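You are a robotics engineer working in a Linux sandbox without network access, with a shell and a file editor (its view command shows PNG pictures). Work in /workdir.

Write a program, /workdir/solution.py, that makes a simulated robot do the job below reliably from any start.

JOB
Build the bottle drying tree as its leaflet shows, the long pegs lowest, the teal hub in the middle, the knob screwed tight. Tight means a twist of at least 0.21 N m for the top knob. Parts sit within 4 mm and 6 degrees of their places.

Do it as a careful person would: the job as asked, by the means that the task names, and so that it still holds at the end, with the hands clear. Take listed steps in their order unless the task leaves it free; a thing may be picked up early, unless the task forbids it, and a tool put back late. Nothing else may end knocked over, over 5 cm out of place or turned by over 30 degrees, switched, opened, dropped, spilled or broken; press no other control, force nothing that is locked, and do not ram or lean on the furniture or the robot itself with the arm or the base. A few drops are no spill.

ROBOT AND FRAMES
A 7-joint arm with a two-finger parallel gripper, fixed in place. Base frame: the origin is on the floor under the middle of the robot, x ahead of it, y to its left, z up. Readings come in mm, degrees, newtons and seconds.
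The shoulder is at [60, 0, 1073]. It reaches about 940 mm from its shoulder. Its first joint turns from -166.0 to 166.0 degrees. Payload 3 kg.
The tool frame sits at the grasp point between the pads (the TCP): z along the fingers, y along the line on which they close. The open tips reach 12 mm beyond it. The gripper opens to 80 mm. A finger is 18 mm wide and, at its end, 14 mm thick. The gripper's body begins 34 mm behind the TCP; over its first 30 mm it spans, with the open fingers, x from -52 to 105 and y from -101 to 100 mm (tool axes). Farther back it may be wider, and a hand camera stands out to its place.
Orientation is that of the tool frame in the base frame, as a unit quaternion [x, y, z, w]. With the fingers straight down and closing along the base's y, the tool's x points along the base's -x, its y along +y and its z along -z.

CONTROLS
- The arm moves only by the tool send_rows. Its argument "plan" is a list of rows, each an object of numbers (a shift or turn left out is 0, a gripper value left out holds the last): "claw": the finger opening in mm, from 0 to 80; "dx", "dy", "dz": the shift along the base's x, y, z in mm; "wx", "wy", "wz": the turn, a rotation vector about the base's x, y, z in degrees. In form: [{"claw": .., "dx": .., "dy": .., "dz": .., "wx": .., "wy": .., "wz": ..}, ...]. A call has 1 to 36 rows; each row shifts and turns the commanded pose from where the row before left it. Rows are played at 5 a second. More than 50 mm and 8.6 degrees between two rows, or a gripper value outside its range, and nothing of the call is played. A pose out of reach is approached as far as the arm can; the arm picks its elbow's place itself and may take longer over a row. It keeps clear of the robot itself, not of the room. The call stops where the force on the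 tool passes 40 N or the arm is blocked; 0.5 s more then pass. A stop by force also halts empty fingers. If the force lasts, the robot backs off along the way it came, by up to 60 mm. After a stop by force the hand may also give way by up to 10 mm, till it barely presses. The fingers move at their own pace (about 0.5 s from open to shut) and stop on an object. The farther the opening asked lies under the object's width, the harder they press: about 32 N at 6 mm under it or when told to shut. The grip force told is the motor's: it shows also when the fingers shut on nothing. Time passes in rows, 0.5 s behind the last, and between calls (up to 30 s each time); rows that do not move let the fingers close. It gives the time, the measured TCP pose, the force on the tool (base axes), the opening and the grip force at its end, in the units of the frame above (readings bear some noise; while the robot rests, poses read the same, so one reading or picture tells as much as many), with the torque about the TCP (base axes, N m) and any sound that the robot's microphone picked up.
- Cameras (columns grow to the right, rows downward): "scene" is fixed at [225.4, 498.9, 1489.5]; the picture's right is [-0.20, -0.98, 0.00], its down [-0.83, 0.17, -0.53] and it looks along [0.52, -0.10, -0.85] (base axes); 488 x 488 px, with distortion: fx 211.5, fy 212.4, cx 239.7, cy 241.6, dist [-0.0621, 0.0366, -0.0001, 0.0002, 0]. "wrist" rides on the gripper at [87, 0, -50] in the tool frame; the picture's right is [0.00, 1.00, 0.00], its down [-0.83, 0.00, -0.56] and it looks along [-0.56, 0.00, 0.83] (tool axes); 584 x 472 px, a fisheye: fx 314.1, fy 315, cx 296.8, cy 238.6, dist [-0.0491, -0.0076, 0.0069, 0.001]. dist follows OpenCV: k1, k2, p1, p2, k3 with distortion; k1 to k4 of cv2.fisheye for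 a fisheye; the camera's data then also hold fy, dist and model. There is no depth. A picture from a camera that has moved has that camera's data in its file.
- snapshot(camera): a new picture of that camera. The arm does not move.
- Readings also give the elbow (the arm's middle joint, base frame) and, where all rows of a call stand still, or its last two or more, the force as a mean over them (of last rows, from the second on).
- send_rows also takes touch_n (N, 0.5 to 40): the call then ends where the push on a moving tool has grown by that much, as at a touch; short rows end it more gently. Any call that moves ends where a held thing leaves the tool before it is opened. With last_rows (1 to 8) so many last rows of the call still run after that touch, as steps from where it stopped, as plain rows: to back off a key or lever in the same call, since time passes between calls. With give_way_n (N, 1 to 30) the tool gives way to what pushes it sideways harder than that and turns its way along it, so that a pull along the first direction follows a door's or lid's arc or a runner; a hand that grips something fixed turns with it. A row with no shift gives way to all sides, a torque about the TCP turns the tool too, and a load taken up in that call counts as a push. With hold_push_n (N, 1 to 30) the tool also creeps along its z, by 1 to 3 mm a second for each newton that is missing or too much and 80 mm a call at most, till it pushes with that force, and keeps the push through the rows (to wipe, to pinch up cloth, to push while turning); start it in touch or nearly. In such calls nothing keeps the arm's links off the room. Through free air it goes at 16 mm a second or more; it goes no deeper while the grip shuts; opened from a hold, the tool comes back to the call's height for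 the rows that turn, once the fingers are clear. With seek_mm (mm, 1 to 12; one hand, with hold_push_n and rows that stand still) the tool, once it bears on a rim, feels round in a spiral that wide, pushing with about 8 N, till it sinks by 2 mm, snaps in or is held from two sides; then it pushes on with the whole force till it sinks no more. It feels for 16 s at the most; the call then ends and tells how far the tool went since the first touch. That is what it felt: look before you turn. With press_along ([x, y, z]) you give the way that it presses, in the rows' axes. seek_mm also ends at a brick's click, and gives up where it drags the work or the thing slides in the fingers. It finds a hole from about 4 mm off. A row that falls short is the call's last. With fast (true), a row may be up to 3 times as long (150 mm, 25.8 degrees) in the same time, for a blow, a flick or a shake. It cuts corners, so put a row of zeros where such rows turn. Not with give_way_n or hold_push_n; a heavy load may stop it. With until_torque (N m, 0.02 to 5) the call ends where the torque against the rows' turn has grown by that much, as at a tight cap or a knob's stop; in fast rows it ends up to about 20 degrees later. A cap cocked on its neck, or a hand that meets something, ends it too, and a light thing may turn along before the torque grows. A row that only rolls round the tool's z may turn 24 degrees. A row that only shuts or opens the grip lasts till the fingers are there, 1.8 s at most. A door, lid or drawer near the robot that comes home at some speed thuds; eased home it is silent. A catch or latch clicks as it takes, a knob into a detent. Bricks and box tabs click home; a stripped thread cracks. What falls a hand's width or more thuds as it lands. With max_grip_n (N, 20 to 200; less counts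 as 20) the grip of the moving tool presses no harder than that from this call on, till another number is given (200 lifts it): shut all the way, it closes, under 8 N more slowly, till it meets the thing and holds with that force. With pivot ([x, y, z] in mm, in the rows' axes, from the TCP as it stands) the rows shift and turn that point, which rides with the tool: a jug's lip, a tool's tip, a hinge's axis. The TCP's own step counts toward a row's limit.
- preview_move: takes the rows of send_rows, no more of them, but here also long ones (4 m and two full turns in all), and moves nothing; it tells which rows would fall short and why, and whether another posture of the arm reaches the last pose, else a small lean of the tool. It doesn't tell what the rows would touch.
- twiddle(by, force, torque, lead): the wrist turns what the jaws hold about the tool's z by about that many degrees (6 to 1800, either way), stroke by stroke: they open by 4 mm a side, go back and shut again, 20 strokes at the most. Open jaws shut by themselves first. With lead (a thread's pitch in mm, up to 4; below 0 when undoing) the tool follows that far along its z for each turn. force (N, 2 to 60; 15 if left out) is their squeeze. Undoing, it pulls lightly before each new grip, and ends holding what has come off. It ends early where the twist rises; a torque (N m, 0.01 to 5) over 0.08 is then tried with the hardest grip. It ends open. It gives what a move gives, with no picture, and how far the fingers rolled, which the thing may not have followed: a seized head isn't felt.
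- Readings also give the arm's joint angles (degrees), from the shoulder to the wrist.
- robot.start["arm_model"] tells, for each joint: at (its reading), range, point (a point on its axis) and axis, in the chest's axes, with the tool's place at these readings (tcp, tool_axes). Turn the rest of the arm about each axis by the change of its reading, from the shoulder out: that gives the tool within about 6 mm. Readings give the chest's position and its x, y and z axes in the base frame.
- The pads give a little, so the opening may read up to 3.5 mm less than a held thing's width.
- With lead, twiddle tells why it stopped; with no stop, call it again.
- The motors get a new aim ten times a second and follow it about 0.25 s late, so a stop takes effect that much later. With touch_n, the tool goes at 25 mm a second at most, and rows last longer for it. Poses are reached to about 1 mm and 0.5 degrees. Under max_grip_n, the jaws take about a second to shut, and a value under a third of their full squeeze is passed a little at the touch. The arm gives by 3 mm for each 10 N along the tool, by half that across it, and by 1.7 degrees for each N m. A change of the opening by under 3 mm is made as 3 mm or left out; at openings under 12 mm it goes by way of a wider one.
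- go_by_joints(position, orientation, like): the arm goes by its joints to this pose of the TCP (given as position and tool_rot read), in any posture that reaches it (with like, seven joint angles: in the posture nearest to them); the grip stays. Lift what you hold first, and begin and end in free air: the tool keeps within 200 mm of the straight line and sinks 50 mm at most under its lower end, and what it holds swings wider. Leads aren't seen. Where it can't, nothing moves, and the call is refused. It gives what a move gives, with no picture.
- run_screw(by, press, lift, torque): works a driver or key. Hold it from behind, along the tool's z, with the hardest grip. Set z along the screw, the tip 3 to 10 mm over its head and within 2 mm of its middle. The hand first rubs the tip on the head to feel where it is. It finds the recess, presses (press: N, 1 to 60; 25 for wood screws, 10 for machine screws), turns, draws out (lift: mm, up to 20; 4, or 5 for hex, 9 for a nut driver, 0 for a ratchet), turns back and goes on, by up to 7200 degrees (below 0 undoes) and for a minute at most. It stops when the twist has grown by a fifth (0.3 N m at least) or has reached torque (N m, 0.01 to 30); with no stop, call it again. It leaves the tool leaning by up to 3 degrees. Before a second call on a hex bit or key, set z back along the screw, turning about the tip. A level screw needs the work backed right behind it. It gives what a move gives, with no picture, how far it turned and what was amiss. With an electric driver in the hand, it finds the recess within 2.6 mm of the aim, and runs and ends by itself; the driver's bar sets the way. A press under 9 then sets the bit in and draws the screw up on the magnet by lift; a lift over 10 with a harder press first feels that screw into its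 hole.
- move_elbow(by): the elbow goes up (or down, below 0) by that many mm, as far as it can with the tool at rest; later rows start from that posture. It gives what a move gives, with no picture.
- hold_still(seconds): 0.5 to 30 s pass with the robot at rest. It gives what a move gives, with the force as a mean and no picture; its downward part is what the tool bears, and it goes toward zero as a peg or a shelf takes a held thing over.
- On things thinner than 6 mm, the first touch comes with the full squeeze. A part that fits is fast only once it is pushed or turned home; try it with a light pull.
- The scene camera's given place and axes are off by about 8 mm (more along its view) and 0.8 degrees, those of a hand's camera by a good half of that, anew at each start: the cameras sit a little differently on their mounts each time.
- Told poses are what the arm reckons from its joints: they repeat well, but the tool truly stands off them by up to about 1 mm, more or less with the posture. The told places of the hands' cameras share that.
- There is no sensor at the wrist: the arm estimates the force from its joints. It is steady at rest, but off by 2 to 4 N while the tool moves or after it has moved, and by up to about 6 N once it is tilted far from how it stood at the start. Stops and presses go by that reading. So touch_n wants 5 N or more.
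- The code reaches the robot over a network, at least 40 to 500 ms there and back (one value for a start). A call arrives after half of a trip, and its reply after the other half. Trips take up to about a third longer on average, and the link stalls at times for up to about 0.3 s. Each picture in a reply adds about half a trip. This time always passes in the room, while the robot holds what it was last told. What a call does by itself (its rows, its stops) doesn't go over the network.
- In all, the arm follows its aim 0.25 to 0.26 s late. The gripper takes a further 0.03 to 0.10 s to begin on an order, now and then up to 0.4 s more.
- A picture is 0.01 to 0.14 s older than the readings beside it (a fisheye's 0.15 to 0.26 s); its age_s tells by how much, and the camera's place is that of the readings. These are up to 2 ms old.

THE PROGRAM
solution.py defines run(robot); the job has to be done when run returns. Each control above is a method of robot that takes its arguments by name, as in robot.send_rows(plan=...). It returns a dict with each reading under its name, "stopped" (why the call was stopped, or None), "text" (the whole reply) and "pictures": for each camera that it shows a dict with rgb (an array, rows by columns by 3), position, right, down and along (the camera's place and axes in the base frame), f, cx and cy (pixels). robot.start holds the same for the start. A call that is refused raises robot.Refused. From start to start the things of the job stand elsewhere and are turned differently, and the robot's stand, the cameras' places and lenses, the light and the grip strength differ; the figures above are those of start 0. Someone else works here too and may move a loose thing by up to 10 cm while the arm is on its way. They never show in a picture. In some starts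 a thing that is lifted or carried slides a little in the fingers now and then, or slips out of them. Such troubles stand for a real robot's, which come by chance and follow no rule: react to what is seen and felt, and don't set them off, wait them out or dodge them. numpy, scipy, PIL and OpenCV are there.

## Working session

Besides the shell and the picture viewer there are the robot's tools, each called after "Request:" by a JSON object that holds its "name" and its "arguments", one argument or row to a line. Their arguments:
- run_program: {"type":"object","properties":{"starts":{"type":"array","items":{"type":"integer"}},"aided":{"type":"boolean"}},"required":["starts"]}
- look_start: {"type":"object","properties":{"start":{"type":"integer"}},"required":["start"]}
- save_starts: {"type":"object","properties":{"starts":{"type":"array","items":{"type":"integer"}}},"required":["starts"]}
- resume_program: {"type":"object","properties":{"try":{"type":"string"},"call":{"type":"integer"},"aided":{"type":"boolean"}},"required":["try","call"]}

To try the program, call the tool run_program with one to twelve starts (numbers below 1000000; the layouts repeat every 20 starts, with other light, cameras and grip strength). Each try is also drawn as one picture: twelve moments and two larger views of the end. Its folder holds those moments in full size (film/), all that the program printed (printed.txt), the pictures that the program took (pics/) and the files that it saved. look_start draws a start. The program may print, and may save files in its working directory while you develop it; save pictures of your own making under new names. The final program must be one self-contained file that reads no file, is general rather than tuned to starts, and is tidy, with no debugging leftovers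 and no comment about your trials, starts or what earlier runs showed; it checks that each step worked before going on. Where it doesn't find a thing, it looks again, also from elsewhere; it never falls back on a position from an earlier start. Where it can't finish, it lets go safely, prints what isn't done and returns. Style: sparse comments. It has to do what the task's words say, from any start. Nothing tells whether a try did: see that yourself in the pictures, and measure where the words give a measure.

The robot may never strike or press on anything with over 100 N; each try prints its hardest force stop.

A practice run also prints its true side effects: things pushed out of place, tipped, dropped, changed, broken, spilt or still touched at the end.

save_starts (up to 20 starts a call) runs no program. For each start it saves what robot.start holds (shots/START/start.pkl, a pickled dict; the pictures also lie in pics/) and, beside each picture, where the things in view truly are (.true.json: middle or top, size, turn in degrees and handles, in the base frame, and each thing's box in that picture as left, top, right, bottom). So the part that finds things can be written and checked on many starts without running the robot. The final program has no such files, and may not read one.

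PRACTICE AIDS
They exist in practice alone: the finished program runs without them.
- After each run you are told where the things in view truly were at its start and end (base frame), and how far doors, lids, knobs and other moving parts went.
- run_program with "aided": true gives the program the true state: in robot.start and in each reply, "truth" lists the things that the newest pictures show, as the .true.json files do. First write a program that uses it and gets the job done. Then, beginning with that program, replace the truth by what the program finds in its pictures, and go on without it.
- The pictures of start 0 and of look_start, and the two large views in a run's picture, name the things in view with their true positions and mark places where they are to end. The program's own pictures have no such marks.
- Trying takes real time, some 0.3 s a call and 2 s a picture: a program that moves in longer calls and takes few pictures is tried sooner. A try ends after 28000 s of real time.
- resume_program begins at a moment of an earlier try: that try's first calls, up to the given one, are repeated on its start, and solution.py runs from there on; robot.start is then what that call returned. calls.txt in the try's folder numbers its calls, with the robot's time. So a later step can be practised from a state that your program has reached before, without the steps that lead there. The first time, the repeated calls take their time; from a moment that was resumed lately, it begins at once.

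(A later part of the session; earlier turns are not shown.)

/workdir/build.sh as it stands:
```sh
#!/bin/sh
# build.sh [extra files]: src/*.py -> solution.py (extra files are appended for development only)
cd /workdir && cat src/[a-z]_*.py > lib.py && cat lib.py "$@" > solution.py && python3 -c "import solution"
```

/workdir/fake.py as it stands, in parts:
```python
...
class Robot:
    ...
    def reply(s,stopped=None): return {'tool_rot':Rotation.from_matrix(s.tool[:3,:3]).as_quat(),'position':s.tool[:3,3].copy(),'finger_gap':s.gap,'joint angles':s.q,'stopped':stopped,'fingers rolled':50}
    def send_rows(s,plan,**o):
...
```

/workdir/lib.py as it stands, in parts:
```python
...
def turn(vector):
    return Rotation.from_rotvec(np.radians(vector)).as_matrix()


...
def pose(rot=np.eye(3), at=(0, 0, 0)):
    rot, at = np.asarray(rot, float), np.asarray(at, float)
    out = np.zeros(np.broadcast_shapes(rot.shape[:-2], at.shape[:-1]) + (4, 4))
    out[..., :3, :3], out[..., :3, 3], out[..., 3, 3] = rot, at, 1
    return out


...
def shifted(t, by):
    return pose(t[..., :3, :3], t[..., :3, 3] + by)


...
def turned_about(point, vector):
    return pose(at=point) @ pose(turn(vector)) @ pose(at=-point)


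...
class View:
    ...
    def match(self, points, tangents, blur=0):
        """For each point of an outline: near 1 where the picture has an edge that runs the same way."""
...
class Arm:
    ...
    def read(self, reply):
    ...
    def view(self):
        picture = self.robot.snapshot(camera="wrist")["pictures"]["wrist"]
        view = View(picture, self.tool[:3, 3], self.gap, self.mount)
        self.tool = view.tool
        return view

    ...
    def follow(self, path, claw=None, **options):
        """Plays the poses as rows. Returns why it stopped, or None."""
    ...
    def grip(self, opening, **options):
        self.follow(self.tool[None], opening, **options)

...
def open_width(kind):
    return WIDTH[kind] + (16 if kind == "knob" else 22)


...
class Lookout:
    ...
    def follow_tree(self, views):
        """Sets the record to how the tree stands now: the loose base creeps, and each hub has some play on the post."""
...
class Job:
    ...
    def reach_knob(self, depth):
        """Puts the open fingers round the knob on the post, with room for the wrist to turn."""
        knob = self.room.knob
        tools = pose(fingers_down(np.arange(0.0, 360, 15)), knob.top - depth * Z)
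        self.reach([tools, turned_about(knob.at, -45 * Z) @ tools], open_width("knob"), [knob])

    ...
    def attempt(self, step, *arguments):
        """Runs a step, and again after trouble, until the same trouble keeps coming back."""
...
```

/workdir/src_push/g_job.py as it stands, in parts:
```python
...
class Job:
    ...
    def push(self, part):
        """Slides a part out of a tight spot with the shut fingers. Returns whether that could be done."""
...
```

```bash
cd /workdir
cat > dev_twist.py <<'E'

def _tw(tag,r):
    T=r.get('truth') or []
    k=[t['yaw'] for t in T if t['name']=='top knob'];h=[t['yaw'] for t in sorted(T,key=lambda t:t['centre'][2]) if t['name']=='peg hub']
    snd=[l for l in r.get('text','').split('\n') if 'sound' in l or 'crack' in l]
    with open('tw.txt','a') as f: print(tag,'q7 %.1f'%r['joint angles'][6],'Mz %.2f'%r['moment'][2],'Fz %.1f'%r['ft_force'][2],'z %.1f'%r['position'][2],'gap %.1f'%r['finger_gap'],'grip %.0f'%r['grasp_force'],'knob',k,'hubs',h,r['stopped'] or '',snd or '',file=f)
def _tighten(self):
    arm=self.arm;rb=self.robot
    _tw('snug',arm.reply)
    for rep in range(3):
        self.reach_knob(6);_tw('reached',arm.reply)
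        arm.follow(turned_about(self.room.knob.at,np.outer([2,4,2,0],Z))@arm.tool);_tw('preturn',arm.reply)
        for _ in range(2): _tw('still',arm.read(rb.hold_still(seconds=1.5)))
        arm.grip(0);_tw('shut',arm.reply)
        arm.follow(np.array([arm.tool]*6),hold_push_n=11);_tw('push',arm.reply)
        start=arm.tool
        for i in range(1,12):
            now=pose(turn((-4*(i-1))*Z)@start[:3,:3],arm.tool[:3,3])
            rows=[dict(wz=-2.)]*2+[dict(wz=0.)]*2
            _tw('turn%d'%(4*i),arm.read(rb.send_rows(plan=rows,hold_push_n=11)))
        for _ in range(2): _tw('still',arm.read(rb.hold_still(seconds=1.5)))
        arm.follow(shifted(arm.tool,3*Z)[None],open_width('knob'));_tw('open',arm.reply)
        for _ in range(2): _tw('still',arm.read(rb.hold_still(seconds=1.5)))
        v=arm.view();self.lookout.follow_tree([v])
    with open('tw.txt','a') as f: print(arm.reply['text'],file=f)
    return True
Job.tighten=_tighten
def _build(self):
    self.attempt(self.lookout.find_base);self.attempt(self.lookout.search,True)
    for level in range(3): self.attempt(self.mount_hub,level)
    self.attempt(self.mount_knob)
Job.build=_build
E
./build.sh dev_log.py dev_twist.py
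```

```text
(no output)
```

Request:
{"name": "run_program", "arguments": {
  "starts": [147,155,99,98,134,141],
  "aided": true
}}

```text
start 147: the program ran to its end; ended at 429 s after 155 calls; force stops 0; side effects: none; picture: runs/028_start147/film.png
truly, at the start (base frame, mm): long peg middle [81.0, 605.0, 824.0], turned -45.0 degrees; long peg middle [113.0, 573.0, 824.0], turned -45.0 degrees; long peg middle [113.0, 636.0, 824.0], turned -45.0 degrees; long peg middle [145.0, 605.0, 824.0], turned -45.0 degrees; peg hub middle [261.0, 585.0, 788.0], turned 58.0 degrees; short peg middle [442.0, 173.0, 807.0], turned -45.0 degrees; short peg middle [474.0, 142.0, 807.0], turned -45.0 degrees; short peg middle [474.0, 205.0, 807.0], turned -45.0 degrees; short peg middle [506.0, 173.0, 807.0], turned -45.0 degrees; peg hub middle [287.0, 231.0, 788.0], turned 54.0 degrees; short peg middle [505.0, 237.0, 807.0], turned -45.0 degrees; short peg middle [537.0, 205.0, 807.0], turned -45.0 degrees; short peg middle [537.0, 269.0, 807.0], turned -45.0 degrees; short peg middle [569.0, 237.0, 807.0], turned -45.0 degrees; peg hub middle [138.0, 456.0, 788.0], turned -45.0 degrees; top knob middle [470.0, 329.0, 773.0], turned -45.0 degrees
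truly, at the end (base frame, mm): long peg middle [81.0, 605.0, 824.0], turned -45.0 degrees; long peg middle [113.0, 573.0, 824.0], turned -45.0 degrees; long peg middle [113.0, 637.0, 824.0], turned -45.0 degrees; long peg middle [145.0, 605.0, 824.0], turned -45.0 degrees; peg hub middle [350.0, 436.0, 914.0], turned 43.0 degrees; short peg middle [442.0, 174.0, 807.0], turned -45.0 degrees; short peg middle [474.0, 142.0, 807.0], turned -45.0 degrees; short peg middle [474.0, 205.0, 807.0], turned -45.0 degrees; short peg middle [506.0, 174.0, 807.0], turned -45.0 degrees; peg hub middle [349.0, 436.0, 862.0], turned 44.0 degrees; short peg middle [505.0, 237.0, 807.0], turned -45.0 degrees; short peg middle [537.0, 205.0, 807.0], turned -45.0 degrees; short peg middle [537.0, 269.0, 807.0], turned -45.0 degrees; short peg middle [569.0, 237.0, 807.0], turned -45.0 degrees; peg hub middle [350.0, 436.0, 810.0], turned -46.0 degrees; top knob middle [349.0, 435.0, 951.0], turned -87.0 degrees
The drying tree is built and its knob is tight.

start 155: the program ran to its end; ended at 441 s after 151 calls; force stops 0; side effects: none; picture: runs/028_start155/film.png
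truly, at the start (base frame, mm): long peg middle [222.0, 746.0, 824.0], turned -45.0 degrees; long peg middle [254.0, 714.0, 824.0], turned -45.0 degrees; long peg middle [254.0, 778.0, 824.0], turned -45.0 degrees; long peg middle [286.0, 746.0, 824.0], turned -45.0 degrees; peg hub middle [382.0, 714.0, 788.0], turned -45.0 degrees; short peg middle [583.0, 315.0, 807.0], turned -45.0 degrees; short peg middle [615.0, 283.0, 807.0], turned -45.0 degrees; short peg middle [615.0, 347.0, 807.0], turned -45.0 degrees; short peg middle [647.0, 315.0, 807.0], turned -45.0 degrees; peg hub middle [479.0, 320.0, 788.0], turned -91.0 degrees; short peg middle [647.0, 379.0, 807.0], turned -45.0 degrees; short peg middle [679.0, 347.0, 807.0], turned -45.0 degrees; short peg middle [679.0, 410.0, 807.0], turned -45.0 degrees; short peg middle [710.0, 379.0, 807.0], turned -45.0 degrees; peg hub middle [251.0, 538.0, 788.0], turned 81.0 degrees; top knob middle [652.0, 499.0, 773.0], turned -71.0 degrees
truly, at the end (base frame, mm): long peg middle [223.0, 746.0, 824.0], turned -45.0 degrees; long peg middle [254.0, 714.0, 824.0], turned -45.0 degrees; long peg middle [254.0, 778.0, 824.0], turned -45.0 degrees; long peg middle [286.0, 746.0, 824.0], turned -45.0 degrees; peg hub middle [490.0, 577.0, 914.0], turned -46.0 degrees; short peg middle [583.0, 315.0, 807.0], turned -45.0 degrees; short peg middle [615.0, 283.0, 807.0], turned -45.0 degrees; short peg middle [615.0, 347.0, 807.0], turned -45.0 degrees; short peg middle [647.0, 315.0, 807.0], turned -45.0 degrees; peg hub middle [490.0, 577.0, 862.0], turned -136.0 degrees; short peg middle [647.0, 379.0, 807.0], turned -45.0 degrees; short peg middle [679.0, 347.0, 807.0], turned -45.0 degrees; short peg middle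 [679.0, 410.0, 807.0], turned -45.0 degrees; short peg middle [711.0, 379.0, 807.0], turned -45.0 degrees; peg hub middle [490.0, 577.0, 810.0], turned 45.0 degrees; top knob middle [491.0, 577.0, 951.0], turned -118.0 degrees
The drying tree is built and its knob is tight.

start 99: the program ran to its end; ended at 536 s after 177 calls; force stops 0; side effects: none; picture: runs/028_start99/film.png
truly, at the start (base frame, mm): long peg middle [116.0, 569.0, 824.0], turned -45.0 degrees; long peg middle [148.0, 537.0, 824.0], turned -45.0 degrees; long peg middle [148.0, 601.0, 824.0], turned -45.0 degrees; long peg middle [180.0, 569.0, 824.0], turned -45.0 degrees; peg hub middle [276.0, 538.0, 788.0], turned -45.0 degrees; short peg middle [477.0, 138.0, 807.0], turned -45.0 degrees; short peg middle [509.0, 106.0, 807.0], turned -45.0 degrees; short peg middle [509.0, 170.0, 807.0], turned -45.0 degrees; short peg middle [541.0, 138.0, 807.0], turned -45.0 degrees; peg hub middle [357.0, 154.0, 788.0], turned -33.0 degrees; short peg middle [541.0, 202.0, 807.0], turned -45.0 degrees; short peg middle [573.0, 170.0, 807.0], turned -45.0 degrees; short peg middle [573.0, 234.0, 807.0], turned -45.0 degrees; short peg middle [604.0, 202.0, 807.0], turned -45.0 degrees; peg hub middle [173.0, 421.0, 788.0], turned -45.0 degrees; top knob middle [504.0, 309.0, 773.0], turned -35.0 degrees
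truly, at the end (base frame, mm): long peg middle [116.0, 569.0, 824.0], turned -45.0 degrees; long peg middle [148.0, 538.0, 824.0], turned -45.0 degrees; long peg middle [148.0, 601.0, 824.0], turned -45.0 degrees; long peg middle [180.0, 569.0, 824.0], turned -45.0 degrees; peg hub middle [383.0, 402.0, 914.0], turned -66.0 degrees; short peg middle [477.0, 138.0, 807.0], turned -45.0 degrees; short peg middle [509.0, 106.0, 807.0], turned -45.0 degrees; short peg middle [509.0, 170.0, 807.0], turned -45.0 degrees; short peg middle [541.0, 138.0, 807.0], turned -45.0 degrees; peg hub middle [383.0, 402.0, 862.0], turned -67.0 degrees; short peg middle [541.0, 202.0, 807.0], turned -45.0 degrees; short peg middle [573.0, 170.0, 807.0], turned -45.0 degrees; short peg middle [573.0, 234.0, 807.0], turned -45.0 degrees; short peg middle [605.0, 202.0, 807.0], turned -45.0 degrees; peg hub middle [383.0, 402.0, 810.0], turned -156.0 degrees; top knob middle [383.0, 402.0, 951.0], turned -84.0 degrees
The drying tree is built and its knob is tight.

start 98: the program ran to its end; ended at 447 s after 164 calls; force stops 0; side effects: none; picture: runs/028_start98/film.png
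truly, at the start (base frame, mm): long peg middle [187.0, 711.0, 824.0], turned -45.0 degrees; long peg middle [219.0, 679.0, 824.0], turned -45.0 degrees; long peg middle [219.0, 742.0, 824.0], turned -45.0 degrees; long peg middle [251.0, 711.0, 824.0], turned -45.0 degrees; peg hub middle [346.0, 679.0, 788.0], turned -45.0 degrees; short peg middle [548.0, 279.0, 807.0], turned -45.0 degrees; short peg middle [580.0, 247.0, 807.0], turned -45.0 degrees; short peg middle [580.0, 311.0, 807.0], turned -45.0 degrees; short peg middle [612.0, 279.0, 807.0], turned -45.0 degrees; peg hub middle [665.0, 207.0, 788.0], turned -116.0 degrees; short peg middle [612.0, 343.0, 807.0], turned -45.0 degrees; short peg middle [643.0, 311.0, 807.0], turned -45.0 degrees; short peg middle [643.0, 375.0, 807.0], turned -45.0 degrees; short peg middle [675.0, 343.0, 807.0], turned -45.0 degrees; peg hub middle [222.0, 511.0, 788.0], turned 142.0 degrees; top knob middle [618.0, 491.0, 773.0], turned -31.0 degrees
truly, at the end (base frame, mm): long peg middle [187.0, 711.0, 824.0], turned -45.0 degrees; long peg middle [219.0, 679.0, 824.0], turned -45.0 degrees; long peg middle [219.0, 743.0, 824.0], turned -45.0 degrees; long peg middle [251.0, 711.0, 824.0], turned -45.0 degrees; peg hub middle [453.0, 544.0, 914.0], turned -51.0 degrees; short peg middle [548.0, 279.0, 807.0], turned -45.0 degrees; short peg middle [580.0, 248.0, 807.0], turned -45.0 degrees; short peg middle [580.0, 311.0, 807.0], turned -45.0 degrees; short peg middle [612.0, 279.0, 807.0], turned -45.0 degrees; peg hub middle [453.0, 544.0, 862.0], turned -50.0 degrees; short peg middle [612.0, 343.0, 807.0], turned -45.0 degrees; short peg middle [643.0, 311.0, 807.0], turned -45.0 degrees; short peg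 middle [643.0, 375.0, 807.0], turned -45.0 degrees; short peg middle [675.0, 343.0, 807.0], turned -45.0 degrees; peg hub middle [452.0, 544.0, 810.0], turned 129.0 degrees; top knob middle [453.0, 544.0, 951.0], turned -107.0 degrees
The drying tree is built and its knob is tight.

start 134: the program ran to its end; ended at 577 s after 183 calls; force stops 0; side effects: none; picture: runs/028_start134/film.png
truly, at the start (base frame, mm): long peg middle [152.0, 605.0, 824.0], turned -45.0 degrees; long peg middle [184.0, 573.0, 824.0], turned -45.0 degrees; long peg middle [184.0, 636.0, 824.0], turned -45.0 degrees; long peg middle [215.0, 605.0, 824.0], turned -45.0 degrees; peg hub middle [311.0, 573.0, 788.0], turned -45.0 degrees; short peg middle [513.0, 173.0, 807.0], turned -45.0 degrees; short peg middle [544.0, 142.0, 807.0], turned -45.0 degrees; short peg middle [544.0, 205.0, 807.0], turned -45.0 degrees; short peg middle [576.0, 173.0, 807.0], turned -45.0 degrees; peg hub middle [352.0, 246.0, 788.0], turned 5.0 degrees; short peg middle [576.0, 237.0, 807.0], turned -45.0 degrees; short peg middle [608.0, 205.0, 807.0], turned -45.0 degrees; short peg middle [608.0, 269.0, 807.0], turned -45.0 degrees; short peg middle [640.0, 237.0, 807.0], turned -45.0 degrees; peg hub middle [208.0, 456.0, 788.0], turned -45.0 degrees; top knob middle [587.0, 382.0, 773.0], turned 6.0 degrees
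truly, at the end (base frame, mm): long peg middle [152.0, 605.0, 824.0], turned -45.0 degrees; long peg middle [184.0, 573.0, 824.0], turned -45.0 degrees; long peg middle [184.0, 637.0, 824.0], turned -45.0 degrees; long peg middle [215.0, 605.0, 824.0], turned -45.0 degrees; peg hub middle [419.0, 439.0, 914.0], turned -51.0 degrees; short peg middle [513.0, 174.0, 807.0], turned -45.0 degrees; short peg middle [544.0, 142.0, 807.0], turned -45.0 degrees; short peg middle [544.0, 205.0, 807.0], turned -45.0 degrees; short peg middle [576.0, 174.0, 807.0], turned -45.0 degrees; peg hub middle [419.0, 439.0, 862.0], turned 39.0 degrees; short peg middle [576.0, 237.0, 807.0], turned -45.0 degrees; short peg middle [608.0, 205.0, 807.0], turned -45.0 degrees; short peg middle [608.0, 269.0, 807.0], turned -45.0 degrees; short peg middle [640.0, 237.0, 807.0], turned -45.0 degrees; peg hub middle [420.0, 439.0, 810.0], turned -51.0 degrees; top knob middle [419.0, 439.0, 951.0], turned -72.0 degrees
The drying tree is built and its knob is tight.

start 141: the program ran to its end; ended at 473 s after 167 calls; force stops 0; side effects: none; picture: runs/028_start141/film.png
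truly, at the start (base frame, mm): long peg middle [152.0, 746.0, 824.0], turned -45.0 degrees; long peg middle [184.0, 714.0, 824.0], turned -45.0 degrees; long peg middle [184.0, 778.0, 824.0], turned -45.0 degrees; long peg middle [216.0, 746.0, 824.0], turned -45.0 degrees; peg hub middle [311.0, 714.0, 788.0], turned -45.0 degrees; short peg middle [513.0, 315.0, 807.0], turned -45.0 degrees; short peg middle [544.0, 283.0, 807.0], turned -45.0 degrees; short peg middle [544.0, 346.0, 807.0], turned -45.0 degrees; short peg middle [576.0, 315.0, 807.0], turned -45.0 degrees; peg hub middle [446.0, 349.0, 788.0], turned -60.0 degrees; short peg middle [576.0, 378.0, 807.0], turned -45.0 degrees; short peg middle [608.0, 346.0, 807.0], turned -45.0 degrees; short peg middle [608.0, 410.0, 807.0], turned -45.0 degrees; short peg middle [640.0, 378.0, 807.0], turned -45.0 degrees; peg hub middle [209.0, 598.0, 788.0], turned -45.0 degrees; top knob middle [544.0, 515.0, 773.0], turned 165.0 degrees
truly, at the end (base frame, mm): long peg middle [152.0, 746.0, 824.0], turned -45.0 degrees; long peg middle [184.0, 714.0, 824.0], turned -45.0 degrees; long peg middle [184.0, 778.0, 824.0], turned -45.0 degrees; long peg middle [216.0, 746.0, 824.0], turned -45.0 degrees; peg hub middle [420.0, 577.0, 914.0], turned -46.0 degrees; short peg middle [513.0, 315.0, 807.0], turned -45.0 degrees; short peg middle [544.0, 283.0, 807.0], turned -45.0 degrees; short peg middle [544.0, 347.0, 807.0], turned -45.0 degrees; short peg middle [576.0, 315.0, 807.0], turned -45.0 degrees; peg hub middle [420.0, 577.0, 862.0], turned -46.0 degrees; short peg middle [576.0, 378.0, 807.0], turned -45.0 degrees; short peg middle [608.0, 347.0, 807.0], turned -45.0 degrees; short peg middle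 [608.0, 410.0, 807.0], turned -45.0 degrees; short peg middle [640.0, 378.0, 807.0], turned -45.0 degrees; peg hub middle [420.0, 577.0, 810.0], turned -46.0 degrees; top knob middle [421.0, 577.0, 951.0], turned 176.0 degrees
The drying tree is built and its knob is tight.
```

```bash
cd /workdir; cat > t54.py <<'E'
import re,glob,sys
for d in sorted(glob.glob('runs/%s_*'%sys.argv[1])):
    L=open(d+'/tw.txt').read().split('\n');print('==',d);k0=h0=None;out=[]
    for l in L:
        m=re.match(r'(\w+) q7 (\S+) Mz (\S+) Fz (\S+) z (\S+) gap (\S+) grip (\S+) knob \[(.*?)\] hubs \[(.*?)\](.*)',l)
        if not m: continue
        tag,q,M,F,z,gap,grip,k,h,rest=m.groups()
        k=float(k) if k else None;h=float(h.split(',')[0]) if h else None
        if k0 is None: k0,h0=k,h
        if tag=='reached': print(' '.join(out));out=[]
        w=lambda a,b:'?' if a is None else '%d'%(-((a-b+180)%360-180))
        if tag.startswith('turn'): out.append('%s/%s/%s'%(M[:5].replace('0.','.'),w(k,k0),w(h,h0))+('!'+rest[:40] if rest.strip() else ''))
        elif tag=='push': out.append('push(g%s F%s z%s) %s |'%(grip,F,z,M))
        elif tag=='open': out.append('| open z%s %s'%(z,M))
        else: out.append(tag[:2]+M.replace('0.','.'))
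    print(' '.join(out))
E
python3 t54.py 028; tail -12 runs/028_start147/tw.txt | cut -c1-400
```

```text
== runs/028_start134
sn-.02
re.03 pr.04 st.03 st.04 sh-.06 push(g36 F10.6 z955.5) -0.15 | .30/0/0 .37/4/0 .22/8/0 .62/11/0 .48/15/0 .34/18/0 .63/22/1 .61/25/2 .49/28/2 .52/29/2 .38/29/2 st.19 st.20 | open z950.8 0.15 st.14 st.14
re-.04 pr.00 st-.01 st-.01 sh-.02 push(g37 F10.8 z956.1) 0.02 | .62/32/4 .72/35/5 .57/35/5 .40/36/5 .44/36/5 .45/36/5 .37/37/5 .20/37/5 .05/37/5 .16/37/5 .54/37/5 st.16 st.19 | open z953.2 0.11 st.11 st.11
re.01 pr.00 st.01 st.01 sh-.11 push(g35 F11.9 z955.5) -0.01 | .01/38/6 .59/38/6 .55/39/6 .41/39/6 .37/40/6 .34/40/6 .28/40/6 .33/40/6 .18/42/6 .22/44/6 .16/47/6 st.09 st.05 | open z949.8 0.00 st.00 st.00
== runs/028_start141
sn.06
re.08 pr.14 st.14 st.15 sh.10 push(g40 F11.7 z955.0) 0.19 | .23/4/0 .42/8/0 .20/11/0 .49/15/0 .57/17/0 .55/18/1 .41/18/1 .33/18/1 .32/18/1 .11/18/1 -.09/18/1 st-.11 st.11 | open z950.8 0.02 st.02 st.02
re.16 pr.14 st.13 st.14 sh.17 push(g39 F10.0 z954.7) 0.40 | .33/19/1 .33/19/1 .19/19/1 .21/19/1 .33/19/1 .64/20/1 .49/23/1 .68/26/1 .45/29/1 .53/29/1 .44/30/1 st.22 st.08 | open z949.7 -0.03 st-.03 st-.04
re.06 pr.12 st.12 st.12 sh-.01 push(g39 F10.5 z954.6) 0.25 | .21/30/1 .25/30/1 .23/30/1 .01/30/1 .52/30/1 .53/31/1 .56/31/1 .23/34/1 .22/38/1 .35/42/1 .17/46/1 st.14 st.14 | open z949.2 0.12 st.11 st.12
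== runs/028_start147
sn.03
re.03 pr.01 st.01 st.01 sh.02 push(g21 F13.0 z955.8) -0.01 | .25/4/0 .39/8/0 .37/10/0 .14/10/0 .04/11/0 .14/11/1 .14/11/1 .07/11/1 .12/11/1 .34/12/1 .38/15/1 st.20 st.14 | open z953.7 0.07 st.04 st.08
re.10 pr.00 st.01 st.01 sh.28 push(g20 F10.9 z955.2) 0.29 | .29/16/1 .30/16/1 .29/16/1 .18/16/1 .16/19/1 .27/23/1 .18/27/1 .19/31/1 .33/35/1 .38/39/1 .30/42/1 st.24 st.20 | open z948.9 0.06 st.06 st.07
re-.14 pr.00 st.00 st.01 sh.04 push(g21 F11.3 z955.1) 0.05 | -.03/43/1 .15/43/1 .07/43/1 .40/43/1 .28/43/1 .26/47/1 .26/51/1 .32/55/1 .29/59/1 .37/63/1 .37/67/1 st.23 st.23 | open z948.2 0.13 st.15 st.16
== runs/028_start155
sn.05
re-.02 pr.11 st.11 st.11 sh.16 push(g43 F10.4 z955.9) 0.01 | -.04/0/0 .33/0/0 .20/3/0 .38/6/0 .52/10/0 .43/13/0 .70/16/0 .67/20/0 .61/22/0 .49/23/0 .49/23/0 st.26 st.29 | open z949.9 0.09 st.10 st.10
re-.02 pr.09 st.07 st.08 sh.22 push(g43 F11.9 z955.5) 0.06 | .46/24/0 .34/24/0 .29/24/0 .35/24/0 .06/24/0 .38/24/0 .77/25/0 .24/28/0 .18/32/0 .18/37/0 .30/41/0 st.26 st.25 | open z946.6 0.10 st.10 st.10
re-.02 pr-.07 st-.07 st-.07 sh-.16 push(g43 F10.5 z955.5) -0.13 | .09/41/0 -.05/41/0 .52/41/0 .74/42/1 .61/43/1 .41/43/1 .48/43/1 .31/43/1 .10/47/1 .15/51/1 .31/55/1 st.24 st.23 | open z946.6 -0.02 st-.03 st-.02
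== runs/028_start98
sn-.12
re-.15 pr-.13 st-.14 st-.15 sh-.20 push(g23 F9.6 z956.0) -0.18 | -.07/4/0 .05/7/0 -.13/8/0 .06/9/0 .10/12/0 .23/16/0 .21/19/0 .28/23/1 .31/26/1 .49/29/2 .47/31/2 st.10 st.19 | open z953.3 -0.11 st-.11 st-.12
re-.11 pr-.10 st-.11 st-.10 sh.07 push(g22 F11.8 z956.2) -0.01 | .23/31/2 .19/32/2 .14/32/2 .15/32/2 .07/32/2 .00/32/2 -.12/32/2 .34/32/2 .28/33/2 .23/33/2 .18/34/2 st.07 st-.03 | open z951.9 -0.03 st-.03 st-.04
re-.14 pr-.16 st-.16 st-.16 sh-.20 push(g23 F10.6 z956.5) -0.17 | .08/34/2 .10/34/2 -.01/34/2 -.12/34/2 -.13/34/2 -.01/34/2 .26/36/4 .20/37/5 .14/38/5 .15/38/5 .16/39/5 st.08 st.01 | open z952.2 -0.13 st-.13 st-.13
== runs/028_start99
sn-.15
re-.24 pr-.25 st-.25 st-.25 sh-.17 push(g44 F12.6 z956.3) -0.21 | -.07/4/0 -.13/8/0 -.11/11/0 .23/16/0 .31/19/1 .32/23/2 .34/27/2 .33/30/3 .30/34/4 .38/38/5 .39/42/7 st.26 st.19 | open z953.7 -0.09 st-.11 st-.10
re.04 pr-.28 st-.28 st-.28 sh-.21 push(g43 F10.5 z955.3) -0.29 | -.03/42/7 .53/43/7 .33/44/7 .16/45/7 .12/45/7 .35/46/7 .24/46/7 .03/46/7 -.12/47/7 -.12/47/7 -.07/47/7 st.05 st-.23 | open z950.3 -0.24 st-.24 st-.23
re-.21 pr-.20 st-.20 st-.20 sh-.26 push(g44 F11.1 z956.1) -0.32 | -.09/47/7 .08/47/7 .37/48/8 .44/51/10 .47/54/13 .13/58/16 .32/61/18 .16/63/20 .26/64/20 .27/65/21 .27/65/21 st.20 st-.02 | open z953.9 -0.16 st-.16 st-.15
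time_s: 426.1
position: [349.0, 434.6, 948.2]
tool_rot: [-0.138, 0.99, 0.002, -0.003]
ft_force: [-0.6, 1.2, -1.2]
mean force: [-0.64, 1.21, -1.21]
moment: [-0.02, -0.13, 0.16]
finger_gap: 45.5
grasp_force: 0.0
joint angles: [32.1, 5.9, 24.3, 131.6, -2.9, 43.1, 42.4]
elbow: [133.0, 85.9, 1380.3]
chest position: [-0.1, 0.2, 1073.1]
chest axes: [[1.0, 0.0, 0.0], [0.0, 1.0, 0.0], [0.0, 0.0, 1.0]]
```

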